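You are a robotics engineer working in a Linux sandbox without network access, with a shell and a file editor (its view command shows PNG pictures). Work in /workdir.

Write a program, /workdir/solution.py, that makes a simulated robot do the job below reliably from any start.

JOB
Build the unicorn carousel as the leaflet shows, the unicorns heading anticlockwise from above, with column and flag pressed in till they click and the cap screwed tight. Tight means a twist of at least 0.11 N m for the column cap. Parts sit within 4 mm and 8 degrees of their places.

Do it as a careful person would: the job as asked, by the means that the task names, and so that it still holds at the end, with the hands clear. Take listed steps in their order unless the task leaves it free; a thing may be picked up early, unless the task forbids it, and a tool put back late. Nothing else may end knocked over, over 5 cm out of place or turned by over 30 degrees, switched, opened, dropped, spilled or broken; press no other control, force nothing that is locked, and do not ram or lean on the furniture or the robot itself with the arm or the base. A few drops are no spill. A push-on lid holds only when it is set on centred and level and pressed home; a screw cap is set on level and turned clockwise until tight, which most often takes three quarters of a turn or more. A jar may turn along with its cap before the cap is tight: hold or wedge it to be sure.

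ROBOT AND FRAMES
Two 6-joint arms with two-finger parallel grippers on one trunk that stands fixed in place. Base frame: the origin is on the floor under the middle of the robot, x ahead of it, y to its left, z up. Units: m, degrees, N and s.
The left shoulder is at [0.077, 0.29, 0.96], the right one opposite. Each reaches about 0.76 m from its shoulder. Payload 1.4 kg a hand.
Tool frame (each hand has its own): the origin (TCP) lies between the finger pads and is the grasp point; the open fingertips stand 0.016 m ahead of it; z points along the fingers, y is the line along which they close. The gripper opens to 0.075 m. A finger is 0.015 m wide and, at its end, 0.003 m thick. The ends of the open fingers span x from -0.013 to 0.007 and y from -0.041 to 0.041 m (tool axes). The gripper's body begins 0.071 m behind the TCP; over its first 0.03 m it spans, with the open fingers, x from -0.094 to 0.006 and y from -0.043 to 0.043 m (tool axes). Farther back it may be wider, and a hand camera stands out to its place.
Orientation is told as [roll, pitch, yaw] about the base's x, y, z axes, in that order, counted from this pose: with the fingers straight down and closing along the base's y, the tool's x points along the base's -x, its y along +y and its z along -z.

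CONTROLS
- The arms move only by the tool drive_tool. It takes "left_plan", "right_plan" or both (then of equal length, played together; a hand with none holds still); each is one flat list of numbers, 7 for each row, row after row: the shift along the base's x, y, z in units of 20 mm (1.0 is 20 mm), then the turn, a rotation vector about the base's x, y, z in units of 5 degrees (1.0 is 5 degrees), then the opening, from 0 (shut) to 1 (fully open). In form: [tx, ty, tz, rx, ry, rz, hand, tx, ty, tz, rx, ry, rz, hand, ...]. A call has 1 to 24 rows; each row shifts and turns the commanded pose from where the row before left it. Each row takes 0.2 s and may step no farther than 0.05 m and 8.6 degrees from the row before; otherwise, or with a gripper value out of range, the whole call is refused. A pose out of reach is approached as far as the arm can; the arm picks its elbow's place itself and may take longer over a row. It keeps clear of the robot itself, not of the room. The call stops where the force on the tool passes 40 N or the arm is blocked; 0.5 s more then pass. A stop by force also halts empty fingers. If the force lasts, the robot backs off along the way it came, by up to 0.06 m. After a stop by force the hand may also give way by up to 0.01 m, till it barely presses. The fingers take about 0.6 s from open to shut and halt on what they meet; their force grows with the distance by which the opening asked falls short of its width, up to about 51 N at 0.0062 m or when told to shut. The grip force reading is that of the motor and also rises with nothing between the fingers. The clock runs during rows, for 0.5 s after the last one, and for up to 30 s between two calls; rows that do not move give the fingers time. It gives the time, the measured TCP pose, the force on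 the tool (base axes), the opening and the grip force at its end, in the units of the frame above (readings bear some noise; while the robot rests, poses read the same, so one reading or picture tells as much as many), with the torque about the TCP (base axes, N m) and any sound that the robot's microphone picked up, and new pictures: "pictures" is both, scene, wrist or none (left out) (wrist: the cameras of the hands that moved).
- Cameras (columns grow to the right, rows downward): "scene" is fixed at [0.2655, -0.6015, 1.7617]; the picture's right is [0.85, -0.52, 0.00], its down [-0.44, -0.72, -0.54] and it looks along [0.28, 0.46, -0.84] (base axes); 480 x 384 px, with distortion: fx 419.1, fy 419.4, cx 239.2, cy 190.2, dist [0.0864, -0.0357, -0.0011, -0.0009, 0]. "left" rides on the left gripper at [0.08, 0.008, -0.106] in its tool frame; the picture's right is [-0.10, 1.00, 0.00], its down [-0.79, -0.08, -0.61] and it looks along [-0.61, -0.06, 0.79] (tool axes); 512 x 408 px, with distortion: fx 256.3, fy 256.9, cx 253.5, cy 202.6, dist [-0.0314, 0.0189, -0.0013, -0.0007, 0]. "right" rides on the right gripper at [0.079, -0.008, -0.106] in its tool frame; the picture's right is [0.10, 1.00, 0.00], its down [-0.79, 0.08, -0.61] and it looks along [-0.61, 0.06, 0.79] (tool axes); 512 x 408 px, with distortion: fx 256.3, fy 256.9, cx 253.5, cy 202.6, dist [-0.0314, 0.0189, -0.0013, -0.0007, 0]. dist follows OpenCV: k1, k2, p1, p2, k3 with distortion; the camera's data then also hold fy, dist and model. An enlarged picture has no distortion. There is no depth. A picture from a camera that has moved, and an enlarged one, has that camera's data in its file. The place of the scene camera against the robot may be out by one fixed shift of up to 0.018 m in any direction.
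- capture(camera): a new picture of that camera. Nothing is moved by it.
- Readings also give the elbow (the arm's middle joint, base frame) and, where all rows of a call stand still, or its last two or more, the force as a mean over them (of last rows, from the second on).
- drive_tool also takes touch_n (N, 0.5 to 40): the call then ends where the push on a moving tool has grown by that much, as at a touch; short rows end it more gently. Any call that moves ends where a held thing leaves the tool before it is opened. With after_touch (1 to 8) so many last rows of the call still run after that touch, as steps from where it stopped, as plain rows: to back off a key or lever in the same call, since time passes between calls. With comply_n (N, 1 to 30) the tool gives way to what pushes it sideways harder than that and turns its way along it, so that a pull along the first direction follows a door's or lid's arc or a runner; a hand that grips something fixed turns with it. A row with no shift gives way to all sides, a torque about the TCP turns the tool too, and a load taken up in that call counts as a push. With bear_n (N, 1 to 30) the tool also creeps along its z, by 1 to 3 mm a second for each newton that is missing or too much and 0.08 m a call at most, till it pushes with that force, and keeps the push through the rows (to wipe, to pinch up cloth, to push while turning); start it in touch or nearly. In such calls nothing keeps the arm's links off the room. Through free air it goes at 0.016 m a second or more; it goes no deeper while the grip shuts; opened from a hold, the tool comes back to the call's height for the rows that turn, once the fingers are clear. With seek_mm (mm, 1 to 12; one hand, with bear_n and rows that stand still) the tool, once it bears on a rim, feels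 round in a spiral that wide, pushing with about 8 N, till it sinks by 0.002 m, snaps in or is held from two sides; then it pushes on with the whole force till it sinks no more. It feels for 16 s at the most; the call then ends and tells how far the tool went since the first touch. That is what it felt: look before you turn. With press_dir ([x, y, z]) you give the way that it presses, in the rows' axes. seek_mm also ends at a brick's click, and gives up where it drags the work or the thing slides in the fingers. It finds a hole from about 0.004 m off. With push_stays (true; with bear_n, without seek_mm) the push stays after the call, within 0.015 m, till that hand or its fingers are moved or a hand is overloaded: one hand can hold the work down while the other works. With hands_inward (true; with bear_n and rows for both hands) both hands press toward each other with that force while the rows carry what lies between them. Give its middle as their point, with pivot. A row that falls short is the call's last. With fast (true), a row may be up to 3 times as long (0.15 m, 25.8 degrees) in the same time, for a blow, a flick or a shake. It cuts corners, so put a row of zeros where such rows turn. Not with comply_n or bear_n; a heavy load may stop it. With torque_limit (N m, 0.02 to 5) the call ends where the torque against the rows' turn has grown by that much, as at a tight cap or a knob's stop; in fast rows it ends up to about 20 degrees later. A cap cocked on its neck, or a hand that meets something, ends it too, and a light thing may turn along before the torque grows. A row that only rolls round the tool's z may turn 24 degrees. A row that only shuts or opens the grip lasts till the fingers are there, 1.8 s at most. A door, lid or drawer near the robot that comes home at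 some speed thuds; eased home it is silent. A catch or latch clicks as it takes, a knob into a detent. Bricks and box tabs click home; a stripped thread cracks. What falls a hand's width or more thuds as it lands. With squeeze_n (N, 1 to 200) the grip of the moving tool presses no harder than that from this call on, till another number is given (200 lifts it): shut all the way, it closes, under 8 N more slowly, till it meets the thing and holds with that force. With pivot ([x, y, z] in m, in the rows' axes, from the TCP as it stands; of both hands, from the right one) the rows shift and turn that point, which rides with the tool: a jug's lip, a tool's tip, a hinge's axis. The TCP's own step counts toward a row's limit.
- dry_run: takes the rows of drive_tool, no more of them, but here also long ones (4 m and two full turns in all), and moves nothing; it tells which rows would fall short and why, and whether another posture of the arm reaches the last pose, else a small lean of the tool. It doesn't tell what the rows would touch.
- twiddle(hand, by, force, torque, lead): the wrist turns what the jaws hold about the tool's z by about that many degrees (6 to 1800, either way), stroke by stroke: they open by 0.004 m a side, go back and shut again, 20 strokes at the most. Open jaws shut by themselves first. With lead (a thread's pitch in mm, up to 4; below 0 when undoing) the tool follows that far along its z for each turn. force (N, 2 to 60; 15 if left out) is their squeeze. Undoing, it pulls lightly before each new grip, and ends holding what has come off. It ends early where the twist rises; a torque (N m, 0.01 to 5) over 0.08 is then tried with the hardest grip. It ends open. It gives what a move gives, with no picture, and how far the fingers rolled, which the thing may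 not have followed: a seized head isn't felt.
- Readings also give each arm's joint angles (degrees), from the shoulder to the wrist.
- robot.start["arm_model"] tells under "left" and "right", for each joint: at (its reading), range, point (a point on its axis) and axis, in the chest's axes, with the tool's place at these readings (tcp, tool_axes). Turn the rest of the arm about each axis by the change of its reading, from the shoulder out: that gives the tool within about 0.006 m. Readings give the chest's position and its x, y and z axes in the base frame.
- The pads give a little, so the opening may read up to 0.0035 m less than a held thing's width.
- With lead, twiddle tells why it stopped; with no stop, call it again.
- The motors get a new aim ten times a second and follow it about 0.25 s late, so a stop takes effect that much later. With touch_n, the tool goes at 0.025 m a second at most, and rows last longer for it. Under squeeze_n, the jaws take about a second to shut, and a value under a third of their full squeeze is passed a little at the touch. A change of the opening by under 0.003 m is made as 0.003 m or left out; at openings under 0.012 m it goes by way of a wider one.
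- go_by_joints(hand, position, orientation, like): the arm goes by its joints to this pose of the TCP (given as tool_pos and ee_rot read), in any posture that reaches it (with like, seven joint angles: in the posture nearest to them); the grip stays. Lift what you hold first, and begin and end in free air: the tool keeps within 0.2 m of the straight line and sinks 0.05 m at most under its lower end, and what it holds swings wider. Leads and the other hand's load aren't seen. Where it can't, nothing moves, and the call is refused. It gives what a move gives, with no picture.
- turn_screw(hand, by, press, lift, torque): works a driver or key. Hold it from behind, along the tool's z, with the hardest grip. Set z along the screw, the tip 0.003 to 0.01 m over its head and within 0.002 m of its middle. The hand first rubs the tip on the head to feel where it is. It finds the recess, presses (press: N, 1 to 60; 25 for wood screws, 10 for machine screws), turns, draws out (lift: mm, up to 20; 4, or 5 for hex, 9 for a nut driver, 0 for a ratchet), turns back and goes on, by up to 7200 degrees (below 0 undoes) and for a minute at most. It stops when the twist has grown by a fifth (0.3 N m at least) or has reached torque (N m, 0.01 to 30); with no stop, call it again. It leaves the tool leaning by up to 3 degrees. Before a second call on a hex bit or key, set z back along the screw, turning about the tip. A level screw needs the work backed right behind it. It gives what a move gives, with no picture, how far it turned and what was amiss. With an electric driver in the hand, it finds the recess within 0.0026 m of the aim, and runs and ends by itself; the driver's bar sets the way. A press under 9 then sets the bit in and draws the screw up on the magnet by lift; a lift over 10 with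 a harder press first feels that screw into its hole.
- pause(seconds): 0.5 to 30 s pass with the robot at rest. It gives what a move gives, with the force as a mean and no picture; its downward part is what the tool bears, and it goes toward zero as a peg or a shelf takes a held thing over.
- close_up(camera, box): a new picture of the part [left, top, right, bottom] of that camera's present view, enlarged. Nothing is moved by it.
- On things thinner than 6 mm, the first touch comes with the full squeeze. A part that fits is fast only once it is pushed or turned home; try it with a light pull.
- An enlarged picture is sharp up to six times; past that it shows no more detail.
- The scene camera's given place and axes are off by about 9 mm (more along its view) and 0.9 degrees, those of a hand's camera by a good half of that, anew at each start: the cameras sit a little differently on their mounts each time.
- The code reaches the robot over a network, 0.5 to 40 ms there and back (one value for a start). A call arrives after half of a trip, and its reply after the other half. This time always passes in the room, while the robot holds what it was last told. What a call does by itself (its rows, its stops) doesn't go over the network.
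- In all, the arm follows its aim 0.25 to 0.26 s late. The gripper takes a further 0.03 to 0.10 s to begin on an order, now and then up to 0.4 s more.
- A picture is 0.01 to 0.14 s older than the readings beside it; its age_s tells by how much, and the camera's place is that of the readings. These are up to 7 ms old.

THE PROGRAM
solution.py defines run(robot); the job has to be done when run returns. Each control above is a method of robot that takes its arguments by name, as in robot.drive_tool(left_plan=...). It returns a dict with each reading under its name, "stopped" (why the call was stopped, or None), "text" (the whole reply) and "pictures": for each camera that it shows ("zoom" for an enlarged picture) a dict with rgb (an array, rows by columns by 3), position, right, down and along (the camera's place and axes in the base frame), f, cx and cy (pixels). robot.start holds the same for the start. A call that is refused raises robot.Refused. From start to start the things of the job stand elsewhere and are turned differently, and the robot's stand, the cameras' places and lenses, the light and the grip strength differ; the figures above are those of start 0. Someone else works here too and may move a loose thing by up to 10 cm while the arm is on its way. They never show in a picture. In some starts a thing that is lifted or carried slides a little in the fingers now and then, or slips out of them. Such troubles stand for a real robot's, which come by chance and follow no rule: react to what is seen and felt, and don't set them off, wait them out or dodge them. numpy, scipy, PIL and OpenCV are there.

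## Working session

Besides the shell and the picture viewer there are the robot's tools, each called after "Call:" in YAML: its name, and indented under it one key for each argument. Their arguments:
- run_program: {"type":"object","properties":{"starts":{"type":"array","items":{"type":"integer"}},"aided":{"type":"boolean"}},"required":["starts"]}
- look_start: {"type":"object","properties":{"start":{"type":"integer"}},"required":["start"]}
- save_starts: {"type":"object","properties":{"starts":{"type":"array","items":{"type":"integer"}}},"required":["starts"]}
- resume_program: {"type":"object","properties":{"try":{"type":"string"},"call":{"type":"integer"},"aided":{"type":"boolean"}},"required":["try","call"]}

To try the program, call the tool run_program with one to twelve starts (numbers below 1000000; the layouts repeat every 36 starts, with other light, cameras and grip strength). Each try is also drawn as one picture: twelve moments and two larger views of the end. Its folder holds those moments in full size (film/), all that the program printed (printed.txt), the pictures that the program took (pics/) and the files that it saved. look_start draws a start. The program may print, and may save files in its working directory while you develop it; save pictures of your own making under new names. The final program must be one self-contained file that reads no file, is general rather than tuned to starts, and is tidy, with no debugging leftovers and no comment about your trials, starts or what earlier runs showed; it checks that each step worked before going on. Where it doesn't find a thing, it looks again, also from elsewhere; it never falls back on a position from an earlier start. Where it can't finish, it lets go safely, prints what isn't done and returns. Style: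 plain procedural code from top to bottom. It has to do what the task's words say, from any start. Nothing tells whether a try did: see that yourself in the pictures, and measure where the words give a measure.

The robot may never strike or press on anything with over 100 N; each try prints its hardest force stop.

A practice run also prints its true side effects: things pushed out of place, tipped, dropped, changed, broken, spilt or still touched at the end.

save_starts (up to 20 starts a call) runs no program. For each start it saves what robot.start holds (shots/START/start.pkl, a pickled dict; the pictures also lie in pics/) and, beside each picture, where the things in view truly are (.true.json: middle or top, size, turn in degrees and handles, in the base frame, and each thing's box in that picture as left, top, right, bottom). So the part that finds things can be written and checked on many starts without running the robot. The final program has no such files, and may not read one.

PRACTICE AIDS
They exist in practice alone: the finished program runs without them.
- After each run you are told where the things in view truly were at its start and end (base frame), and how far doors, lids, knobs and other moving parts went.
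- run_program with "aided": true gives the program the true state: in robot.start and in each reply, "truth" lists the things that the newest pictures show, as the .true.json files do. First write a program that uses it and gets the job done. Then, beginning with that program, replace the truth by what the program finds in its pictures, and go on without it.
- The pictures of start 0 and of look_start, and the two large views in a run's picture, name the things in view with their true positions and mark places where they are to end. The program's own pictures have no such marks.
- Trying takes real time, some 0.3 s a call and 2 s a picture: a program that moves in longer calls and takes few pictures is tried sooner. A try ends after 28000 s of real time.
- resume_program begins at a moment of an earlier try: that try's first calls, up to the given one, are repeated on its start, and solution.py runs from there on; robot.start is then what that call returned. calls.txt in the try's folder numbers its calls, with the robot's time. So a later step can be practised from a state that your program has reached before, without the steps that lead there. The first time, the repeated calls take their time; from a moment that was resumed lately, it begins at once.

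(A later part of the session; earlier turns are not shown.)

```bash
cd /workdir && cat src/80_handling*
```

```text
# ------------------------------------------------------------------------------- handling parts

ROUGH = gauge_for(1.2, 2)


def approach(arm, tool, opening, squeeze):
    """Bring the open hand to a short way from a pose among things, and give that place."""
    ready = way_out(arm, tool, opening, WORLD["things"])
    if ready is None:
        raise Trouble(f"no room for the {arm['side']} hand")
    set_jaws(arm, opening, squeeze_n=squeeze)
    travel(arm, solve_joints(arm["root"], ready))
    return ready


def draw_back(arm, obstacles):
    away = way_out(arm, tool_now(arm), arm["opening"], obstacles)
    glide(arm, shift(z=0.03) @ tool_now(arm) if away is None else away)


def grip(thing, plan):
    """Go to a part, check in a picture that it is still there, and grip it."""
    arm, before = plan["arm"], thing["pose"]
    park(other(arm))
    ready = approach(arm, before @ plan["hold"], plan["opening"], HOLDS[thing["kind"]][3])
    picture = snap(arm, middle_of(thing), thing["shape"]["radius"] + 0.02)
    looked([picture], arm, thing, "grip", 0)  #D
    share = refit(thing, [picture], 5 * MM, (2.5, 3))
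    colours = colour_share([picture], thing)
    lay_down(thing, [picture])
    say("take", thing["kind"], arm["side"], f"share {share:.2f} colours {colours:.2f}", md(difference(thing["pose"], before)))  #D
    if share < 0.45 or share + colours < 0.82:
        thing.update(pose=before, sure=False)
        raise Trouble(f"the {thing['kind']} is not where it was")
    tool = thing["pose"] @ plan["hold"]
    change = difference(tool, before @ plan["hold"])
    if norm(change[:3]) > 15 * MM or norm(change[3:]) > 15 * DEG:
        raise Trouble(f"the {thing['kind']} has to be taken in another way")
    ready = shift(*change[:3]) @ ready
    if abs(carry(inv(ready), tool_now(arm)[:3, 3])[1]) > 1.5 * MM:
        glide(arm, ready)
    glide(arm, tool)
    settle(arm, tool, np.zeros(3), ROUGH, 2)
    set_jaws(arm, 0)
    for least in (10.7, 10.5, 10.2, 9.8) if thing["kind"] in UNICORNS else ():
        if arm["width"] > least * MM:                     # squashed foam would not go on its pole
            break
        say("  squashed", mm(arm["width"]))  #D
        set_jaws(arm, plan["opening"])
        set_jaws(arm, 0)
    say("  width", mm(arm["width"]), WORLD["reply"][arm["side"] + "_gripper_force"], md(difference(tool_now(arm), tool)))  #D
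    arm.update(held=thing, grip=inv(plan["hold"]), taken=(thing["pose"], plan["hold"]))
    check_grip(arm)
    return arm


def take(thing, plan):
    """Grip a part and lift it; if it lies under the deck's rim, it is drawn out first."""
    arm, deck = grip(thing, plan), things_of("deck")[0]
    tool = thing["pose"] @ plan["hold"]
    spheres = moved_balls(thing["pose"], thing["shape"]["balls"])
    ways = (spheres[:, :3] - deck["pose"][:3, 3]) * [1, 1, 0]
    depths = (0.08 + spheres[:, 3] - norm(ways, axis=1)) * (spheres[:, 2] < deck["pose"][2, 3])
    if deck["placed"] and depths.max() > 0:
        tool = shift(*unit(ways[depths.argmax()]) * depths.max() + MM * UP) @ tool
        say("drawn out", mm(depths.max()))  #D
        glide(arm, tool)
    glide(arm, shift(z=LIFT) @ tool)
    check_grip(arm)


def holds_well(arm):
    width = HOLDS[arm["held"]["kind"]][0]
    return 0.7 * width - 1.5 < arm["width"] / MM < width + 2


def check_grip(arm):
    if not holds_well(arm):
        raise Trouble(f"the hand is not holding the {arm['held']['kind']} properly")


def let_go(arm, thing):
    """Open the hand and draw it back from a thing."""
    width = max(HOLDS[thing["kind"]][0] * MM, arm["width"])
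    arm["held"], thing["squash"] = None, np.eye(4)
    openings = np.minimum(width + np.array([14, 10, 6]) * MM, JAW)
    free = gaps(moved_balls(tool_now(arm), hand_balls(openings)), all_but(thing))
    set_jaws(arm, openings[np.argmax(np.minimum(free, 2.5 * MM))])
    draw_back(arm, WORLD["things"])


def set_down(arm, target):
    """Lay the held part on the table."""
    thing, tool = arm["held"], target @ inv(arm["grip"])
    travel(arm, solve_joints(arm["root"], shift(z=LIFT) @ tool))
    check_grip(arm)
    glide(arm, shift(z=-2 * MM) @ tool, learn=False)
    thing["pose"] = target
    let_go(arm, thing)


def shove(thing):
    """Push or rake a part that cannot be gripped where it lies."""
    arm, start, end, sink = plan_shove(thing)
    park(other(arm))
    approach(arm, start, 0.0, 10)
    glide(arm, start)
    settle(arm, start, 14 * MM * UP, ROUGH, 2)
    follow(arm, line(arm, shift(z=-sink) @ start, end), 0.005, False)
    thing["pose"] = shift(*0.6 * (end - start)[:2, 3]) @ thing["pose"]
    draw_back(arm, all_but(thing))
    set_jaws(arm, 0.04)


def rearrange(thing, goal):
    """Set a part down in one of the goal's poses; if it cannot be taken, give it a push."""
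    plan = plan_transfer(thing, goal) or plan_transfer(thing, goal)
    if plan:
        take(thing, plan)
        set_down(plan["arm"], plan["target"])
    elif thing["kind"] in ("pole", *UNICORNS) and lean(thing["pose"]) < 45 * DEG:
        raise Trouble(f"the {thing['kind']} cannot be taken from its board")
    else:
        shove(thing)


def stand_up(unicorn):
    """Take a unicorn that lies on its side by its chest and tail, and set it on its feet."""
    kind, places = unicorn["kind"], free_places(unicorn, 4000)
    unicorn["kind"] = "fallen unicorn"
    try:
        plan = fetch(unicorn, anywhere(places[lean(places) < DEG]))
        set_down(plan["arm"], plan["target"])
    except Trouble:
        free_hands()
        raise
    finally:
        unicorn["kind"] = kind


def fetch(thing, goal):
    """Take a part so that it can go to its goal; if need be, lay it down better first."""
    for _ in range(5):
        plan = plan_transfer(thing, goal) or plan_transfer(thing, goal)
        if plan:
            take(thing, plan)
            return plan
        if thing["kind"] in UNICORNS and lean(thing["pose"]) > 45 * DEG:
            stand_up(thing)
        else:
            rearrange(thing, stopover(thing, goal))
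        locate(thing)
    raise Trouble(f"the {thing['kind']} cannot be taken")


def carousel():
    """The base and all that has been put on it, each after its carrier."""
    return things_of("base") + WORLD["built"]


def attach(thing, job):
    yaw = bearing((inv(job["carrier"]["pose"] @ job["seat"]) @ thing["pose"])[:3, 0])
    thing.update(carrier=job["carrier"], placed=True, sure=True, lean=np.eye(4),
                 seat=job["seat"] @ turn(Z, yaw * (job["kind"] != "pole")))
    WORLD["built"].append(thing)
    ride(carousel()[:-1])


def ride(fitted=()):
    """Put the models of the carousel's parts on their seats, except those that were just fitted."""
    for thing in carousel()[1:]:
        if not any(thing is one for one in fitted):
            thing["pose"] = thing["carrier"]["pose"] @ thing["seat"] @ thing["lean"]


def spin_model(angle):
    deck = things_of("deck")[0]
    deck.update(seat=deck["seat"] @ turn(Z, angle), pose=deck["pose"] @ turn(Z, angle))
    ride([deck])


def find_poles(pictures, span):
    """Find how far the deck has spun, up to span degrees, and how each pole leans in its hole.

    A pole is taken to stand as before unless the pictures clearly say otherwise.
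    """
    deck = things_of("deck")[0]
    spins = np.arange(-span, span + 1)
    tilts = lattice(*[np.linspace(-5, 5, 17) * DEG] * 2)
    tilts = tilts[norm(tilts, axis=1) < 5.1 * DEG]
    leans = shift(z=6 * MM) @ turn(X, tilts[:, 0]) @ turn(Y, tilts[:, 1]) @ shift(z=-6 * MM)
    totals, poles = -1.5 * np.minimum(abs(spins), 3), []
    for hole in np.array(HOLES) * MM:
        foot = deck["pose"] @ shift(*hole)
        moves = shift(*(carry(deck["pose"] @ turn(Z, spins * DEG), np.r_[hole, 0]) - foot[:3, 3]).T)
        standing_in = [one for one in riders(deck, "pole") if norm(one["seat"][:2, 3] - hole) < MM]
        for picture in pictures if not standing_in else ():
            totals += rod_scores(picture, {"shape": SHAPES["hole"], "pose": foot}, moves)
        for pole in standing_in:
            options = np.r_[leans, pole["lean"][None]]
            motions = moves[:, None] @ deck["pose"] @ pole["seat"] @ options @ inv(pole["pose"])
            scores = sum(rod_scores(picture, one, motions) for picture in pictures
                         for one in [pole] + riders(pole, *STRAWS))
            change = norm(difference(options, pole["lean"])[:, 3:], axis=1) / DEG
            scores -= 2 * change + 2 * np.minimum(change, 1)
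            totals += scores.max(1)
            poles.append((pole, options[scores.argmax(1)]))
    for pole, best in poles:
        pole["lean"] = best[totals.argmax()]
    if abs(spins[totals.argmax()]) > 1.5: say("  spin found", spins[totals.argmax()], np.round(np.sort(totals)[[-1, -2, -5, 0]]))  #D
    spin_model(spins[totals.argmax()] * DEG)


def rod_scores(picture, thing, motions):
    """How much of a round thing's outline, filled with its colour, shows after each motion."""
    local, _, normals = (drawn if thing["shape"]["paint"] else projected)(picture, thing)
    maps, poses = edge_maps(picture), motions @ thing["pose"]

    def indices(points):
        spots = np.round(pixels(picture, carry(poses, points))).astype(int) + SLIDE
        x, y = np.moveaxis(spots.clip(0, np.array(maps.shape[:0:-1]) - 1), -1, 0)
        return y, x

    edges = maps[(directions(normals), *indices(local))]
    if not thing["shape"]["paint"]:
        return edges.sum(-1)
    colour = np.pad(coloured(picture, thing["shape"]["paint"][-1][0], 0.1)
                    * uncovered(picture, picture["loads"] * thing["placed"], False), SLIDE)
    return np.sum((0.25 + edges) * colour[indices(local * UP)], -1)


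def riders(carrier, *kinds):
    return [one for one in WORLD["built"] if one["carrier"] is carrier and one["kind"] in kinds]


def scene_for(thing, point):
    """The middle and radius of what has to be seen while a part's mouth is at a point."""
    base = carousel()[0]["pose"]
    if thing["kind"] == "canopy":
        return carry(base, 0.11 * UP), 0.14
    if things_of("canopy")[0]["placed"]:
        return carry(base, 0.195 * UP), 0.075
    return point + 0.35 * (carry(base, 0.04 * UP) - point), 0.1


def both_views(arm, thing, point):
    return [snap(one, *scene_for(thing, point)) for one in (arm, other(arm))]


def watch(arm, thing, point, sweep):
    """Bring the other hand's camera to where it sees a point from another side than this one's.

    The canopy hides its place, so it is watched from low down, with all of the carousel.
    """
    watcher, (centre, radius) = other(arm), scene_for(thing, point)
    obstacles = sum([arm_things(arm, joints) for joints in [*sweep, None]], WORLD["things"])
    around = np.vstack([carry(one["pose"], one["shape"]["corners"])
                        for one in carousel() + [thing]])
    around = RANDOM.choice(around[norm(around - centre, axis=1) < max(radius, 0.09)], 40)
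    if thing["kind"] == "canopy":
        point, elevation, aims = centre, 0.2, [(0.09, (0.25, 0.45), (0, 30))] * 2
    else:
        elevation, aims = 0.5, [(size, (0.17, 0.38), (10, 65)) for size in (0.04, 0.07)]
    postures = np.vstack([viewpoints(watcher, point, *one, obstacles) for one in aims])
    blinds = [] if thing["kind"] == "canopy" else all_but(thing)
    heights = (0.002, -0.02, -0.05) if thing["kind"] in STRAWS + UNICORNS else (0.002,)
    rings = point + np.vstack([circle(0.008, height, 8) for height in heights])
    mouth = sightlines(watcher, postures, rings, blinds)[0].mean(1)
    rest = sightlines(watcher, postures, around, [])[0].mean(1)
    ways = carry(tool_pose(watcher["root"], postures), watcher["mount"][:3, 3]) - point
    own = carry(tool_now(arm), arm["mount"][:3, 3]) - point
    across = abs(np.sin(bearing(ways) - bearing(own)))
    costs = (-3 * mouth - 4 * rest - 2.5 * across + 3 * norm(ways, axis=1)
             + 1.5 * abs(unit(ways)[:, 2] - elevation) + 0.1 * effort(watcher, postures))
    i = go_to_one(watcher, postures, costs)
    say("watch", f"seen {mouth[i]:.2f} {rest[i]:.2f} across {across[i]:.2f}", mm(ways[i]))  #D


def carousel_beliefs(parts, home, doubt):
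    """That the base is within doubt mm of its home and that the other parts are on their seats."""
    beliefs = [near(parts[0], (doubt, doubt, 1.5), (0.3, 0.3, 0.1), home)]
    for part in parts[1:]:
        looseness = LOOSENESS.get(part["kind"], (0.25, 0.5))
        beliefs.append(near(part, *looseness, part["seat"] @ part["lean"], part["carrier"]))
    return beliefs


def find_axle(pictures):
    """Fit the parts on the carousel's axis and give them.

    The last picture finds them. Then the first one's camera is taken to be right, so that all
    comes out in its arm's own frame. If no outlines fit, their colours have to be in place.
    """
    axle = [one for one in carousel() if one["kind"] in ANCHORS]
    base, camera, home = axle[0], pictures[-1]["pose"], axle[0]["home"]
    base["pose"] = home
    ride()
    best = (0.5, [one["pose"] for one in axle + pictures], home)
    for attempt, doubt in enumerate((8, 0, 12, 0, 16, 20, 24)):
        jitter = RANDOM.normal(0, attempt > 1, 6) * np.r_[[2 * MM] * 3, DEG, DEG, 0]
        base["pose"], pictures[-1]["pose"] = nudged(home, jitter), camera
        ride()
        fit(pictures[-1:], [(axle, doubt * MM)],
            carousel_beliefs(axle, home, max(doubt / 2 - 1, 3)))
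        fit(pictures, [(axle, 5 * MM * (doubt > 0))],
            carousel_beliefs(axle, home, max(doubt / 4 - 1, 1))
            + [near(picture, 2, 0.4) for picture in pictures[1:]])
        say("  axle", f"{share_of(axle, 0):.2f} {share_of(axle, -1):.2f}", sum(one["points"] for one in axle), "base", md(difference(base["pose"], home)), "cam", md(difference(pictures[-1]["pose"], camera)), "deck", dg(difference(axle[1]["pose"], base["pose"])[3:5]) if axle[1:] else "")  #D
        if share_of(axle) > best[0]:
            shown = doubt > 12 or share_of(axle[:2], 0) > 0.5
            best = (share_of(axle), [one["pose"] for one in axle + pictures],
                    shift(*base["pose"][:2, 3], TABLE) if shown else home)
        if best[0] > 0.7 - 0.03 * attempt:
            break
    for one, pose in zip(axle + pictures, best[1]):
        one["pose"] = pose
    base["home"] = best[2]
    ride(axle)
    if best[0] <= 0.5: say("  colours", *[f"{colour_share(pictures, one):.2f}" for one in axle])  #D
    if best[0] <= 0.5 and max(colour_share(pictures, one) for one in axle[:2]) < 0.6:
        raise Trouble("the carousel is not as it was")
    return axle


def look(arm, point, spread=(1, 1), span=0):
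    """Fit the carousel and the held part, which may be off by spread, in both hands' pictures.

    At the first look, span tells by how many degrees the deck may have spun.
    """
    thing, home = arm["held"], carousel()[0]["home"]
    pictures = both_views(arm, thing, point)
    looked(pictures, arm, thing, spread, span or 9)  #D
    study(pictures, thing, spread, span or 9)
    check_grip(arm)
    if share_of([thing]) < 0.5 or any(
            count > 15 and share < 0.7 and colour_share([picture], thing) < 0.35
            for picture, share, count in zip(pictures, thing["match"], thing["points"])):
        find_in_hand(arm, pictures)
    if span and thing["kind"] == "pole":
        was = thing["pose"]  #D
        refit(thing, pictures, 2 * MM, (2, 2))
        say("  ends", md(difference(thing["pose"], was)))  #D
    arm["grip"] = inv(tool_now(arm)) @ thing["pose"]
    if not span and norm(difference(carousel()[0]["home"], home)[:3]) > 7 * MM:
        raise Trouble("the carousel has been pushed")


def find_in_hand(arm, pictures):
    """Find the held part anew; it may have slid or swung between the pads."""
    thing, pads = arm["held"], tool_now(arm) @ shift(z=8 * MM)
    before, old = thing["pose"], share_of([thing])
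    found = [(old + 0.5 * colour_share(pictures, thing) + 0.12, old, before)]
    x, z, swing = lattice(*[np.arange(-18, 19, 1.5)] * 2, np.arange(-24, 25, 3)).T
    motions = pads @ shift(x * MM, 0, z * MM) @ turn(Y, swing * DEG) @ inv(pads)
    scores = sum(np.log(2 + rod_scores(picture, thing, motions)) for picture in pictures)
    likely = np.argmax(scores - 0.008 * norm([x, z, swing], axis=0))
    for guesses, doubt in ((motions[[likely]], 2), (motions[(x == 0) & (z == 0)][::2], 12)):
        share = refine(thing, pictures, guesses @ before, doubt * MM, (6, 6))
        worth = share + 0.5 * colour_share(pictures, thing) - (share < 0.5)
        found.append((worth, share, thing["pose"]))
    _, share, thing["pose"] = max(found, key=lambda option: option[0])
    say("in hand", f"{old:.2f} -> {share:.2f}", md(difference(thing["pose"], before)))  #D
    if share < 0.3:
        raise Trouble(f"the {thing['kind']} is not to be seen in the hand")


def study(pictures, thing, spread, span):
    cameras = [near(picture, 2, 0.4) for picture in pictures[1:]]
    group = find_axle(pictures)
    base, decks = group[0], group[1:2]
    poles = []
    if decks and not (thing and things_of("canopy")[0]["placed"]):
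        find_poles(pictures, span)
        poles = riders(decks[0], "pole")
        straws = [one for pole in poles for one in riders(pole, *STRAWS)]
        group = group + poles + straws
    searches, beliefs = [(group, 0)], carousel_beliefs(group, base["home"], 1) + cameras
    if thing:
        was = thing["pose"]  #D
        searches.append(([thing], 2.5 * spread[0] * MM))
        beliefs.append(near(thing, *spread))
    fit(pictures, searches, beliefs)
    for deck in decks:
        spin = bearing((inv(base["pose"] @ deck["seat"]) @ deck["pose"])[:3, 0])
        deck["seat"] = deck["seat"] @ turn(Z, spin)
    for pole in poles:
        axis = (inv(pole["carrier"]["pose"] @ pole["seat"]) @ pole["pose"])[:3, 2]
        pole["lean"] = standing(6 * MM * UP, axis, (1, 0, 0)) @ shift(z=-6 * MM)
    ride(group)
    if thing: say("look", thing["kind"], thing["match"], thing["points"], md(difference(thing["pose"], was)))  #D
    if poles: say("  poles", *[f"{share_of([p]):.2f}{dg(difference(p['lean'], np.eye(4))[3:5]).round(1)}" for p in poles])  #D


def target_for(job, thing, height):
    """Where a held part has to be at this height in its carrier's frame.

    Round parts keep their yaw. A leaning pole is met at its top and then stood upright.
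    """
    carrier, way = job["carrier"], FITS[job["kind"]]
    place = job["seat"] @ shift(z=(height + way.mouth - way.seated) * MM)
    pose = carrier["pose"] @ inv(carrier["lean"]) @ place
    if height > way.meets - 10:
        pose[:3, 3] = (carrier["pose"] @ place)[:3, 3]
    yaw = 0.0 if "unicorn" in job["kind"] else bearing((inv(pose) @ thing["pose"])[:3, 0])
    return pose @ turn(Z, yaw) @ shift(z=-way.mouth * MM)


def mouth_of(thing, pose=None):
    return carry(thing["pose"] if pose is None else pose, FITS[thing["kind"]].mouth * MM * UP)


def bring(arm, job):
    """Carry the held part to above its place, and the other hand to where it can watch."""
    thing, goal = arm["held"], goal_for(job)
    park(other(arm))
    options = ways_on(arm, goal)
    if not options:
        raise Trouble(f"the {job['kind']} cannot be put on with this grip")
    tool = goal["poses"][options[0][1]] @ inv(arm["grip"])
    sweep = upward(arm, tool[None], np.linspace(goal["rise"], 0, 3))[0]
    travel(arm, sweep[0])
    check_grip(arm)
    watch(arm, thing, mouth_of(thing, target_for(job, thing, FITS[job["kind"]].meets)), sweep)


def aim(arm, job, aside=(0, 0)):
    """Bring the held part's mouth to just above its carrier's, or to a place aside from that.

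    Its last way down is to be made by the shoulder alone, whose arc is allowed for. Gives how far
    from the carrier's axis that arc will pass, as far as the pictures tell.
    """
    thing, way = arm["held"], FITS[job["kind"]]
    for attempt in range(6):
        target, point = target_for(job, thing, way.meets - 1), mouth_of(thing, arm["grip"])
        joints = solve_joints(arm["root"], shift(*aside) @ target @ inv(arm["grip"]))
        if np.isnan(joints).any():
            raise Trouble(f"the place of the {job['kind']} is out of reach")
        frames = link_frames(arm["root"], joints)
        arc = jacobian(frames, carry(frames[6], point))[:3, 1]
        gauge = gauge_for((0.62, 0.62, 1.3), (1, 1, 3 if job["kind"] in UNICORNS else 20),
                          arc[:2] / arc[2])
        joints[1] += 3.5 * MM / arc[2]
        goal = tool_pose(arm["root"], joints)
        error = difference(goal @ shift(*point), tool_now(arm) @ shift(*point))
        say("aim", attempt, md(error))  #D
        if attempt == 5 or attempt and abs(gauge @ error).max() < 1.2 + 0.15 * attempt:
            return aside - error[:2] + error[2] * arc[:2] / arc[2]
        if norm(error[:3]) > 6 * MM:
            glide(arm, shift(z=2 * MM) @ goal)
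        settle(arm, goal, point, gauge, 5)
        say("  settled", md(difference(goal @ shift(*point), tool_now(arm) @ shift(*point))))  #D
        look(arm, mouth_of(thing, target))


def offset_of(job, thing, height):
    """Where a part's mouth is, in mm, from where it ought to be at a height."""
    target = target_for(job, thing, height)
    return (mouth_of(thing) - mouth_of(thing, target)) @ target[:3, :3] / MM


def is_engaged(job, thing):
    offset = offset_of(job, thing, FITS[job["kind"]].meets)
    return offset[2] < -2.6 and norm(offset[:2]) < 4.2


def peek(arm, job):
    """Hold a unicorn to one side for a look, since it hides its pole from the hand's camera."""
    thing = arm["held"]
    tool = target_for(job, thing, FITS[job["kind"]].meets + 14) @ shift(y=-0.02) @ inv(arm["grip"])
    if leeway(solve_joints(arm["root"], tool)) > 0:
        glide(arm, tool)
        look(arm, mouth_of(thing), (2, 3))


def engage(arm, job):
    """Get the held part started on its carrier. If it stops on the chamfer, it is steered in.

    After a miss, the next aim allows for how the part drifted on its way down.
    """
    thing, meets, drift = arm["held"], FITS[job["kind"]].meets, np.zeros(2)
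    for _ in range(6):
        if job["kind"] in UNICORNS:
            peek(arm, job)
        aimed = aim(arm, job, -drift)
        for depth in (4, 6, 7):
            (plunge if depth < 7 else lower)(arm, job, meets - depth)
            look(arm, mouth_of(thing), (1, 2))
            offset = offset_of(job, thing, meets)
            if depth < 7:
                landed = (mouth_of(thing) - mouth_of(thing, target_for(job, thing, meets - 1)))[:2]
            say("engage", offset, *(["aimed", radial(arm, aimed), "landed", radial(arm, landed)] if depth < 7 else []))  #D
            if is_engaged(job, thing):
                return
            if norm(offset[:2]) > 2.2 or (depth > 4 and offset[2] > -0.8):
                break
        drift += 0.6 * (np.clip(landed - aimed, -1.5 * MM, 1.5 * MM) - drift)
        glide(arm, shift(z=(7 - offset[2]) * MM) @ tool_now(arm))
        look(arm, mouth_of(thing), (2, 3))
    raise Trouble(f"the {job['kind']} does not go on")


def height_of(job, thing):
    """How high a part is in its carrier's frame, in mm."""
    return carry(inv(job["carrier"]["pose"]), thing["pose"][:3, 3])[2] / MM


def plunge(arm, job, height):
    """Lower the held part to a height in its carrier's mouth with the shoulder alone."""
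    thing, way = arm["held"], np.array([0, 1, 0, 0, 0, 0])
    for _ in range(3):
        joints, reach = posture(arm), norm((thing["pose"][:3, 3] - arm["root"][:3, 3])[:2])
        angle = (height_of(job, thing) - height) * MM / reach
        rows = [command_for(arm, joints + way * angle * part, way)
                for part in (0, 0.3, 0.55, 0.8, 1)]
        drive(arm, np.where(way, rows, arm["command"]))
        say("plunge", f"{height_of(job, arm['held']) - FITS[job['kind']].meets:.1f}", dg(posture(arm) - joints), arm["wrench"])  #D
        if height_of(job, thing) < FITS[job["kind"]].meets + 1.2:
            return
        learn_lag(arm, way)


def lower(arm, job, height, force=0.0):
    """Slide the held part down to a height on its carrier, leaning on it with a force."""
    thing = arm["held"]
    target = target_for(job, thing, height)
    start, end = tool_now(arm), target @ inv(arm["grip"])
    step = difference(end, start)
    count = int(norm(step[:3]) / (5 * MM)) + 3
    path = solve_joints(arm["root"], np.array([nudged(start, step * part)
                                               for part in np.linspace(0, 1, count + 1)]))
    if leeway(path).min() < -3.5 * DEG:
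        raise Trouble("the way down is out of reach")
    rows = [command_for(arm, joints, way) for joints, way in zip(path[1:], ways_along(path))]
    give = give_for(arm, path[-1], mouth_of(thing, arm["grip"]), -target[:3, 2])
    drive(arm, [row + give * min(0.3 * k, force, 1) for k, row in enumerate(rows)]
          + [rows[-1] + give * force])
    say("lower", force, f"{height_of(job, thing) - height:.1f}", md(difference(thing["pose"], target)), arm["wrench"])  #D


def thread(arm, job):
    """Draw a straw or a unicorn a little way down its pole, so that the pole stands upright.

    It is to slide the rest of the way by itself; pushed, it would bind and tip the deck.
    """
    thing, height = arm["held"], FITS[job["kind"]].released
    lower(arm, job, height)
    for _ in range(3):
        look(arm, mouth_of(thing), (1, 2))
        offset = offset_of(job, thing, height)
        say("thread", offset)  #D
        if norm(offset[:2]) < 1.3 or offset[2] > 8:
            break
        settle(arm, target_for(job, thing, height + offset[2]) @ inv(arm["grip"]),
               mouth_of(thing, arm["grip"]), gauge_for((0.7, 0.7, 4), 1.5), 2)


def press(arm, point, force):
    """Press down with a point of the tool for a moment. A stop of the arm only ends that."""
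    rest, give = arm["command"], give_for(arm, posture(arm), point, -force * UP)
    try:
        drive(arm, [rest + give * part for part in (0.2, 0.5, 0.8, 1, 1, 1, 1, 0.7, 0.4, 0.15, 0)])
    except Stopped:
        pass
    say("press", force, dg(give), WORLD["clicked"], arm["wrench"])  #D


def seat(arm, job):
    """Push the held part home; the column and the flag have to click."""
    thing, way, clicks = arm["held"], FITS[job["kind"]], job["kind"] in CLICKING
    for force in way.forces:
        lower(arm, job, way.released, 1.5 if clicks else force)
        if clicks and not WORLD["clicked"]:
            press(arm, mouth_of(thing, arm["grip"]), force - 1.5)
        look(arm, mouth_of(thing), (2, 3))
        offset = offset_of(job, thing, way.released)
        say("seat", force, offset)  #D
        if WORLD["clicked"] if clicks else offset[2] < 2.5:
            return
    raise Trouble(f"the {job['kind']} does not go home")
```

```bash
cd /workdir && cat src/90_steps.py src/99_run.py
```

```text
# ------------------------------------------------------------------------------------ the steps

def job_for(kind, carrier, hole=(0, 0), yaw=0.0):
    return {"kind": kind, "carrier": carrier,
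            "seat": shift(*np.r_[hole, FITS[kind].seated] * MM) @ turn(Z, yaw)}


def offer(kind):
    """A loose part of this kind and, for each arm, grasps of it with their costs.

    Grasps that it takes a stopover to get are among them, at a price.
    """
    loose = [thing for thing in things_of(kind) if not thing["placed"]]
    thing = min(loose, key=lambda thing: norm(middle_of(thing) - middle_of(carousel()[0])))
    holds, costs = [rows[:400] for rows in fitting_grasps(kind)]
    takes = [ways_to_take(arm, thing) for arm in WORLD["arms"]]
    return thing, [(arm, np.r_[own, holds], np.r_[own_costs, costs + 6])
                   for arm, (own, _, own_costs) in zip(WORLD["arms"], takes)]


def choose(jobs):
    """The job that is best done next, the part for it and the spin that the deck needs first."""
    if "pole" not in (jobs[0]["kind"], jobs[0]["carrier"]["kind"]):
        return jobs[0], things_of(jobs[0]["kind"])[0], 0
    offers = {kind: offer(kind) for kind in sorted({job["kind"] for job in jobs})}
    best = (np.inf, 0, jobs[0])
    for spin in sorted(np.arange(-170, 181, 17.0) * DEG, key=abs):
        price = 1.5 * (spin != 0) + abs(spin) / (150 * DEG)
        if price + 1 > best[0]:
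            break
        spin_model(spin)
        for job in jobs:
            thing, ways = offers[job["kind"]]
            for arm, holds, costs in ways:
                found = ways_to_put(arm, job["kind"], holds, costs, goal_for(job), all_but(thing))
                for *_, cost in found[2:3]:               # a rare way might not be found again
                    best = min(best, (cost + price, spin, job), key=lambda option: option[0])
        spin_model(-spin)
    say("choose", best[2]["kind"], f"{best[0]:.1f}", dg(best[1]))  #D
    return best[2], offers[best[2]["kind"]][0], best[1]


def put(job, thing):
    """Take a part, unless a hand has it already, set it on its carrier and let it go."""
    arm = holder_of(thing) or fetch(thing, goal_for(job))["arm"]
    thing["on its way"] = True
    bring(arm, job)
    say(arm["side"], dg(posture(arm)))  #D
    has_poles = any(pole["placed"] for pole in things_of("pole"))
    look(arm, mouth_of(thing), (3, 3), 21 if has_poles else 45)
    if is_missing(job["carrier"]):
        raise Trouble(f"the pole for the {job['kind']} is not to be seen")
    if job["kind"] == "canopy":
        aim(arm, job)
    else:
        engage(arm, job)
        (thread if job["carrier"]["kind"] == "pole" else seat)(arm, job)
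    let_go(arm, thing)
    return arm


def is_missing(carrier):
    """Whether this is a pole that the last pictures should have shown, but did not."""
    return carrier["kind"] == "pole" and sum(carrier["points"]) > 50 and share_of([carrier]) < 0.35


def holder_of(thing):
    return next((arm for arm in WORLD["arms"] if arm["held"] is thing), None)


def find_on_carrier(job, thing, pictures):
    """Look for a part that was let go at its seat, then higher up; tells whether it is there."""
    way, scores = FITS[job["kind"]], []
    looked(pictures, pictures[0]["arm"], thing, "on", job)  #D
    poses = [target_for(job, thing, height) for height in np.arange(way.seated, way.clear + 2, 2)]
    for thing["pose"] in poses:
        scores.append(colour_share(pictures, thing))
    for thing["pose"] in (poses[0], poses[np.argmax(scores)], poses[-1]):
        study(pictures, thing, (2, 4), 9)
        share, colours = share_of([thing]), colour_share(pictures, thing)
        say("ON", f"share {share:.2f} colours {colours:.2f} of {max(scores):.2f}", md(difference(thing["pose"], poses[0])))  #D
        if share > 0.4 and colours > max(0.2, 0.6 * max(scores)) and share + colours > 0.85:
            thing["sure"] = True
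            return True
    return find_tipped(job, thing, pictures)


def find_tipped(job, thing, pictures):
    """Look for a part that hangs askew on its carrier's top; tells whether it is there."""
    way = FITS[job["kind"]]
    thing["pose"] = target_for(job, thing, way.meets - 3)
    for tilt in (10, 10, 5, 3):
        guesses = tipped(thing["pose"], way.mouth * MM * UP, tilt, 12)
        share = refine(thing, pictures, guesses, 4 * MM, (3, 5))
    colours, offset = colour_share(pictures, thing), offset_of(job, thing, way.meets)
    say("TIPPED", f"share {share:.2f} colours {colours:.2f}", offset, dg(lean(thing["pose"])))  #D
    thing["sure"] = share > 0.55 and colours > 0.4 and norm(offset / [1, 1, 2]) < 9
    return thing["sure"]


def is_home(job, thing):
    """Whether a part that was found on its carrier sits as it should."""
    offset = offset_of(job, thing, FITS[job["kind"]].seated)
    spin = difference(thing["pose"], target_for(job, thing, FITS[job["kind"]].seated))[5]
    return (norm(offset[:2]) < 3.5 and abs(offset[2]) < 2.8 and abs(spin) < 5.5 * DEG
            and (job["kind"] not in CLICKING or WORLD["clicked"]))


def correct(job, thing):
    """Grip a part that is stuck on its carrier, or sits askew, and help it home."""
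    way, height = FITS[job["kind"]], height_of(job, thing)
    plan = plan_transfer(thing, {"poses": target_for(job, thing, min(height, way.released))[None],
                                 "costs": np.zeros(1), "rise": 0.01})
    if plan is None:
        raise Trouble(f"the {job['kind']} is stuck out of reach")
    arm = grip(thing, plan)
    watch(arm, thing, mouth_of(thing), [])
    askew = lean(thing["pose"], job["carrier"]["pose"][:3, 2]) > 6 * DEG
    anew = height > way.meets - (12 if askew else 2)
    if anew:
        glide(arm, shift(z=max(way.meets + 5 - height, 5) * MM) @ tool_now(arm))
        look(arm, mouth_of(thing), (3, 3), 9)
        (aim if job["kind"] == "canopy" else engage)(arm, job)
    if way.forces:
        seat(arm, job)
    elif job["kind"] != "canopy" or not anew:
        lower(arm, job, max(way.seated + 1, min(height - 10, way.released)))
    let_go(arm, thing)
    return arm


def view_carousel(thing=None):
    """Pictures from two sides of the carousel, which may have been moved, taken by a free hand.

    A thing that may be sitting on it is taken to hide what is behind, if its colours show.
    """
    base, centre = carousel()[0], carry(carousel()[0]["pose"], 0.08 * UP)
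    arm = min(WORLD["arms"], key=lambda arm: bool(arm["held"]) + norm(arm["stand"][:3, 3] - centre))
    park(other(arm))
    points = (carry(thing["pose"], thing["shape"]["corners"][::3]) if thing
              else centre + circle(0.06, 0, 8))
    postures = viewpoints(arm, centre, 0.13, (0.3, 0.48), (20, 50))
    pictures = [snap(arm, centre, 0.15)
                for _ in tour(arm, postures, points, all_but(thing), 2, 0.42)]
    if thing:
        thing["sure"] = colour_share(pictures, thing) > 0.5
    try:
        study(pictures, None, None, 45)
    except Trouble:
        home = base["home"]
        base["home"] = carousel_move(pictures) @ home
        try:
            study(pictures, None, None, 45)
        except Trouble:
            base["pose"] = base["home"] = home
            ride()
            raise
    return pictures


def carousel_move(pictures):
    """The shift over the table that lays the carousel's widest part best on its colours."""
    mark = [one for one in carousel() if one["kind"] in ("base", "deck", "canopy")][-1]
    moves = shift(*lattice(*[np.arange(-0.12, 0.121, 0.004)] * 2).T)
    for one in carousel():
        one["sure"] = False
    scores = support(pictures, evidence(pictures, mark), mark["shape"], moves @ mark["pose"]).sum(1)
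    for one in carousel():
        one["sure"] = True
    say("carousel moved", mm(moves[scores.argmax()][:3, 3]))  #D
    return moves[scores.argmax()]


def free_hands(job=None):
    """After a mishap, draw both hands back. A part that is still held well is lifted clear.

    One that is already on its carrier is let go instead: it might jam and lift that, too.
    """
    for arm in sorted(WORLD["arms"], key=lambda arm: -tool_now(arm)[2, 3]):
        thing = arm["held"]
        if thing and holds_well(arm) and job and not is_engaged(job, thing):
            near_by = norm(offset_of(job, thing, FITS[job["kind"]].seated)[:2]) < 25
            rise = (FITS[job["kind"]].clear + 14 - height_of(job, thing)) * MM if near_by else 0
            glide(arm, shift(z=max(rise, 0.01)) @ tool_now(arm))
        elif thing:
            let_go(arm, thing)
        elif room(arm, posture(arm)[None])[0] < 0.02:
            set_jaws(arm, max(arm["opening"], arm["width"] + 0.012))
            draw_back(arm, WORLD["things"])


def lay_aside(arm):
    """Set the held part down in a free place, or else where it was taken from."""
    thing, (place, hold) = arm["held"], arm["taken"]
    places = free_places(thing)
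    options = ways_on(arm, anywhere(places))
    if options:
        place = places[options[0][1]]
    else:
        arm["grip"], place = inv(hold), shift(z=3 * MM) @ place
    park(other(arm))
    set_down(arm, place)
    thing["on its way"] = False


def replace_pole(pole):
    """Put back a pole that has come out of its hole, and the straw that was on it."""
    parts = [pole] + riders(pole, *STRAWS)
    WORLD["built"] = [one for one in WORLD["built"] if not any(one is part for part in parts)]
    for part in parts:
        part.update({"placed": False, "sure": False, "on its way": False, "lean": np.eye(4),
                     "pose": shift(*middle_of(part)[:2], TABLE)})
    for part in parts:
        locate(part)
        install([{key: part[key] for key in ("kind", "carrier", "seat")}])


def recover(job, thing, regrip):
    """Find out where things are after a mishap; tells whether the part is on its carrier."""
    free_hands(job)
    if holder_of(thing) and regrip:
        lay_aside(holder_of(thing))
    last, released = thing["pose"], thing.get("on its way") and not holder_of(thing)
    if released:
        thing.update(pose=target_for(job, thing, FITS[job["kind"]].seated), sure=False)
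    pictures = view_carousel(thing if released else None)
    fallen = is_missing(job["carrier"]) and colour_share(pictures, job["carrier"]) < 0.3
    if released:
        if not fallen and find_on_carrier(job, thing, pictures):
            return True
        thing["pose"] = shift(z=TABLE + 0.02 - carry(last, thing["shape"]["middle"])[2]) @ last
    if holder_of(thing) and fallen:
        lay_aside(holder_of(thing))
    if not holder_of(thing):
        locate(thing)
        thing["on its way"] = False
    if fallen:
        say("POLE LOST")  #D
        replace_pole(job["carrier"])
    return False


def install(jobs):
    """Put on a part for each of these jobs and check it; after a mishap, try again."""
    while jobs:
        job, thing, spin = choose(jobs)
        way = FITS[job["kind"]]
        say("PUT", job["kind"], f"real {_tm.time() - _DBG['t0']:.0f}")  #D
        on_carrier, mishap = False, None
        WORLD["clicked"] &= job["kind"] not in CLICKING
        for attempt in range(9):
            try:
                if mishap:
                    on_carrier, mishap = recover(job, thing, attempt % 3 != 1), None
                    if on_carrier and is_home(job, thing):
                        break
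                    spin = 0 if on_carrier or holder_of(thing) else choose([job])[2]
                if spin:
                    spin_deck(spin)
                arm = (correct if on_carrier else put)(job, thing)
                thing["pose"] = target_for(job, thing, way.seated)
                pictures = both_views(arm, thing, middle_of(thing))
                if find_on_carrier(job, thing, pictures) and is_home(job, thing):
                    break
                raise Trouble(f"the {job['kind']} is not in its place")
            except Trouble as trouble:
                mishap = trouble
                say("MISHAP", trouble)  #D
        else:
            raise mishap
        attach(thing, job)
        jobs = [one for one in jobs if one is not job]
        if _DBG.get("save"): save_world(f"w{len(WORLD['built']):02d}")  #D


def make_room():
    """Move the parts that could not be taken beside the finished carousel farther off."""
    base = carousel()[0]["pose"]
    for thing in things_of(*STRAWS, "canopy", "cap", "crown", "flag"):
        finished = new_thing("carousel", base)
        cost = min(ways_to_take(arm, thing)[2].min(initial=np.inf) for arm in WORLD["arms"])
        WORLD["things"] = all_but(finished)
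        say("room", thing["kind"], f"{cost:.1f}")  #D
        if cost > 4.5 and norm(middle_of(thing) - base[:3, 3]) < 0.25:
            places = free_places(thing)
            places = places[norm(places[:, :2, 3] - base[:2, 3], axis=1) > 0.24]
            try:
                plan = fetch(thing, anywhere(places))
                set_down(plan["arm"], plan["target"])
            except Trouble as trouble:
                say("MISHAP", trouble)  #D
                free_hands()
            locate(thing)


def tighten():
    for attempt in range(4):
        try:
            if attempt:
                free_hands()
                view_carousel()
            return screw_cap(attempt)
        except Trouble as trouble:
            mishap = trouble
            say("MISHAP", trouble)  #D
    raise mishap


def stand_poles():
    deck = things_of("deck")[0]
    install([job_for("pole", deck, hole, 90 * DEG * (k + 1)) for k, hole in enumerate(HOLES)])


def thread_on_poles(*kinds):
    """One part on each pole, the kinds by turns, so that like ones stand opposite."""
    poles = sorted(things_of("pole"), key=lambda pole: bearing(pole["seat"][:3, 3]))
    install([job_for(kinds[k % 2], pole) for k, pole in enumerate(poles)])


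def put_on(kind, carrier):
    install([job_for(kind, things_of(carrier)[0])])
STEPS = [("finding the parts", take_stock),
         ("making room", make_room),
         ("the bearing disc", put_on, "disc", "base"),
         ("the deck", put_on, "deck", "base"),
         ("the column", put_on, "column", "deck"),
         ("the poles", stand_poles),
         ("the straws", thread_on_poles, *STRAWS),
         ("the unicorns", thread_on_poles, *UNICORNS),
         ("the canopy", put_on, "canopy", "column"),
         ("the cap", put_on, "cap", "column"),
         ("screwing the cap tight", tighten),
         ("checking the unicorns' headings", check_headings),
         ("the crown", put_on, "crown", "column"),
         ("the flag", put_on, "flag", "cap"),
         ("checking the headings again", check_headings)]


def leave():
    """Lay down what is still held and draw the arms back."""
    for arm in WORLD["arms"]:
        try:
            if arm["held"] and holds_well(arm):
                lay_aside(arm)
            free_hands()
            park(arm)
        except Trouble as trouble:
            print(f"The {arm['side']} arm stays where it is: {trouble}.")


def run(robot):
    arms = [new_arm("left", 1, robot.start), new_arm("right", -1, robot.start)]
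    WORLD.update(robot=robot, arms=arms)
    take_readings(robot.start)
    first = resumed(robot)  #D
    for number, (_, step, *arguments) in enumerate(STEPS):
        if number < first: continue  #D
        try:
            step(*arguments)
            if _DBG.get("save"): save_world(f"s{number + 1:02d}")  #D
        except (Trouble, robot.Refused) as trouble:
            left = ", ".join(name for name, *_ in STEPS[number:])
            print(f"Stopped, because {trouble}. Not done: {left}.")
            break
    else:
        print("The carousel is built.")
    leave()
    if _DBG.get("save"): save_world("end")  #D
```

```bash
cd /workdir && ./lg 071_start38 'axle|poles|spin found|settled' 190 640 790
```

```text
[642|1447] stroke right 69.66 25.9 [ 0.6 -2.3 -0.4][-0.07  0.09 -0.31]
[644|1451] plan purple unicorn left 1.1
[648|1461] gap -0.4
[648|1461] take purple unicorn left share 0.75 colours 0.95 [-1.2  0.3  1. ][-1.12 -0.05 -0.3 ]
[651|1471]   width 11.8 6.4 [-1.2  0.7  0.1][ 0.51 -0.09  0.43]
[655|1488] watch seen 0.92 1.00 across 0.81 [ -12.5 -245.8  111.2]
[655|1488] left [-31.01  34.47  76.67  24.37   3.3    1.88]
[657|1488] look purple unicorn [0.77 0.73] [ 91 109] [ 2.2 -2.1 -0.1][0.88 0.5  0.04]
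[660|1493] look purple unicorn [0.75 0.79] [93 99] [-0.4 -0.   0. ][-0.42  0.09  0.03]
[660|1493] aim 0 [-10.5 -11.7 -12.6][ 0.3  -0.01  0.08]
[664|1500] look purple unicorn [0.72 0.8 ] [93 97] [-0.   0.   0.1][0.04 0.18 0.18]
[664|1500] aim 1 [ 0.5 -0.5  1. ][ 0.24 -0.59 -0.83]
[665|1504] plunge -2.4 [ 0.    0.37  0.01  0.13 -0.    0.  ] [-3.1   2.4  -0.3  -0.07 -0.06 -0.06]
[667|1504] look purple unicorn [0.73 0.8 ] [96 97] [-0.   0.1 -0. ][ 0.1  -0.01 -0.01]
[667|1504] engage [ 0.43 -0.05 -1.64] aimed [-0.6  0.1] landed [-0.4  0.1]
[668|1508] plunge -4.1 [ 0.    0.26  0.   -0.    0.   -0.01] [-4.1   2.1   0.1  -0.02 -0.02 -0.03]
[670|1508] look purple unicorn [0.72 0.82] [96 93] [-0.1  0.  -0. ][-0.03  0.    0.01]
[670|1508] engage [ 0.44 -0.04 -3.86] aimed [-0.6  0.1] landed [-0.4  0.1]
[671|1514] lower 0.0 1.8 [ 0.8 -0.8  1.8][-0.15 -0.18  0.14] [-0.2  -0.6   2.3   0.06  0.08  0.1 ]
[673|1514] look purple unicorn [0.68 0.83] [96 75] [-0.1  0.2 -0.1][ 0.41  0.08 -0.24]
[673|1514] thread [-1.12 -0.2   1.77]
[677|1521] look purple unicorn [0.77 0.81] [26 74] [ 0.6 -0.2 -0.3][ 0.3  -0.62 -1.11]
[677|1521] ON share 0.73 colours 0.78 of 0.79 [ 0.6 -0.2 -0.3][ 0.3  -0.62 -1.11]
[677|1521] saved w14
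[677|1521] choose white unicorn 3.3 102.0
[677|1521] PUT white unicorn real 1166
[688|1566] stroke right 98.91 26.0 [ 0.6 -3.5 -2.2][-0.39 -0.06 -0.76]
[690|1570] plan white unicorn left 1.1
[695|1583] gap -1.6
[695|1583] take white unicorn left share 0.81 colours 0.67 [ 0.4 -0.1  1.6][-0.92 -1.5  -0.38]
[697|1592]   width 11.8 5.8 [-0.9  0.2 -1. ][-0.53  0.46  0.08]
[700|1603] watch seen 0.92 1.00 across 0.87 [-254.3 -156.8  166. ]
[700|1603] left [-33.15  35.34  73.27  29.32  -4.52  -5.33]
[702|1603] look white unicorn [0.64 0.84] [92 75] [ 1.1 -1.5  0.7][0.54 1.3  0.02]
[702|1603] in hand 0.69 -> 0.69 [0. 0. 0.][0. 0. 0.]
[705|1611] look white unicorn [0.69 0.79] [98 85] [-0.   0.1 -0.4][ 0.35  0.23 -0.19]
[705|1611] in hand 0.70 -> 0.70 [0. 0. 0.][0. 0. 0.]
[705|1611] aim 0 [ -7.3 -18.1  -4.3][-0.87 -1.    0.6 ]
[709|1619] look white unicorn [0.67 0.76] [92 55] [ 0.1 -0.   0.4][-0.17 -0.16  0.12]
[709|1619] in hand 0.66 -> 0.72 [-2.3 -0.3  5.9][ 0.06  3.37 -0.79]
[709|1619] aim 1 [ 0.5  0.1 -7.7][ 0.21 -3.42  1.34]
[715|1636] look white unicorn [0.52 0.4 ] [81 30] [ 1.7 -0.2 -0.3][-0.71  1.15  0.04]
[715|1636] in hand 0.45 -> 0.66 [-2.1  0.2  0.4][-0.67 -1.88  0.02]
[715|1636] aim 2 [1.2 0.1 1.8][1.58 0.6  0.94]
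[722|1652] look white unicorn [0.6 0.3] [75 30] [ 2.3 -0.   0.7][-0.17  0.56  1.13]
[722|1652] in hand 0.47 -> 0.64 [-7.8  1.9  0.2][13.22 24.04 -1.15]
[722|1652] aim 3 [1.2 0.9 1.4][-11.91 -23.56   1.51]
[729|1666] look white unicorn [0.63 0.45] [71 31] [0.8 1.5 0.8][ 0.74 -0.32 -0.63]
[729|1666] in hand 0.53 -> 0.77 [ 5.  -1.2 -6.8][ -7.11 -13.39   2.35]
[729|1666] aim 4 [ 5.5 -4.9  2.9][  7.54  12.78 -11.32]
[737|1684] look white unicorn [0.69 0.88] [88 26] [ 0.2 -0.7  0.7][-0.24 -0.03 -0.71]
[737|1684] in hand 0.68 -> 0.68 [0. 0. 0.][0. 0. 0.]
[737|1684] aim 5 [ 9.2 -5.8 -3.9][-0.47  3.64 -9.62]
[738|1690] plunge -12.1 [ 0.    1.56 -0.    0.89 -0.    0.  ] [-2.6   0.5   1.5  -0.06 -0.06  0.02]
[740|1690] look white unicorn [0.71 1.  ] [87 28] [0.2 0.3 0.8][ 0.28 -2.35 -1.01]
[740|1690] engage [ 25.68   2.04 -12.91] aimed [-11.2   0.1] landed [-23.6  10.2]
[743|1694] look white unicorn [0.7  0.91] [87 33] [ 0.2 -0.5  0.5][0.28 0.24 0.89]
[746|1700] look white unicorn [0.74 0.91] [86 44] [-0.1  0.4 -0.4][-1.1   0.58 -0.28]
[746|1700] aim 0 [-11.8 -13.   -5.3][-0.14 -2.25  0.15]
[751|1709] look white unicorn [0.67 0.83] [86 59] [ 0.4 -0.5 -0.4][ 0.44 -0.48 -0.33]
[751|1709] in hand 0.69 -> 0.73 [-1.5  1.   4.4][ 0.4   0.44 -0.24]
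[751|1709] aim 1 [-0.2 -2.1 -3.7][-0.41  0.05  1.77]
[756|1719] look white unicorn [0.62 0.63] [77 59] [ 1.3 -0.7 -0.2][-0.19  0.47  0.39]
[756|1719] in hand 0.58 -> 0.74 [-1.8  0.6  3.5][ 0.3   0.1  -0.89]
[756|1719] aim 2 [ 0.8  0.5 -4.5][-0.26 -0.31  3.32]
[762|1732] look white unicorn [0.66 0.6 ] [68 52] [ 1.5  0.1 -0.1][ 0.41 -0.59  0.57]
[762|1732] in hand 0.58 -> 0.72 [-0.2  0.3 -3.4][ 0.22 -2.19 -0.05]
[762|1732] aim 3 [-1.3  0.4  5.3][-0.67  2.14  1.95]
[769|1748] look white unicorn [0.66 0.78] [93 49] [ 0.8 -0.4 -1.1][ 0.48 -0.04 -0.21]
[769|1748] in hand 0.65 -> 0.65 [0. 0. 0.][0. 0. 0.]
[769|1748] aim 4 [-1.1  0.7  2.8][-0.31  0.07 -0.04]
[772|1753] look white unicorn [0.66 0.82] [95 51] [ 0.4 -0.5 -0.5][-0.68 -0.41  0.03]
[772|1753] in hand 0.67 -> 0.67 [0. 0. 0.][0. 0. 0.]
[772|1753] aim 5 [-0.6  0.9  0.4][0.26 0.65 0.08]
[773|1758] plunge -5.4 [ 0.    0.68  0.    0.28 -0.   -0.  ] [-4.7   2.7   1.1  -0.04 -0.08 -0.01]
[775|1758] look white unicorn [0.67 0.87] [87 46] [ 0.2 -0.4  0. ][-0.39  0.38  0.27]
[775|1758] in hand 0.69 -> 0.69 [0. 0. 0.][0. 0. 0.]
[775|1758] engage [-1.37 -0.11 -5.62] aimed [ 2.3 -0.7] landed [ 1.2 -0.5]
[776|1765] lower 0.0 1.7 [-0.3 -2.   1.7][-0.35 -0.19 -0.04] [ 0.7  -0.8   2.9   0.03  0.08  0.01]
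[778|1765] look white unicorn [0.76 0.69] [82 26] [-0.3 -0.   1.2][-2.61 -0.06  0.42]
[778|1765] in hand 0.68 -> 0.68 [0. 0. 0.][0. 0. 0.]
[778|1765] thread [-0.68  1.49  2.91]
[782|1773] look white unicorn [0.7  0.65] [81 31] [ 0.  -0.1  0.2][-0.39  0.05 -0.03]
[782|1773] in hand 0.63 -> 0.63 [0. 0. 0.][0. 0. 0.]
[782|1773] thread [0.08 0.55 4.03]
[786|1781] look white unicorn [0.25 0.76] [16 17] [ 2.  -1.1 -0.9][-0.3  1.4  4.2]
[786|1781] ON share 0.40 colours 0.73 of 0.77 [ 2.  -1.1 -0.9][-0.3  1.4  4.2]
[786|1781] look white unicorn [0.27 0.54] [22 24] [ 0.8 -1.2  1.1][-2.53  0.3  -2.61]
[786|1781] ON share 0.34 colours 0.75 of 0.77 [ 0.8 -1.2  3.1][-2.53  0.3  -2.61]
[786|1781] look white unicorn [0.26 0.31] [132  88] [-1.3  1.4 -1.6][-0.82  1.52  3.5 ]
[786|1781] ON share 0.27 colours 0.49 of 0.77 [-3.9  0.2 84.4][-0.82  1.52  3.5 ]
[786|1781] TIPPED share 0.61 colours 0.81 [10.03 -6.46 -2.58] 37.22
[786|1781] MISHAP the white unicorn is not in its place
```

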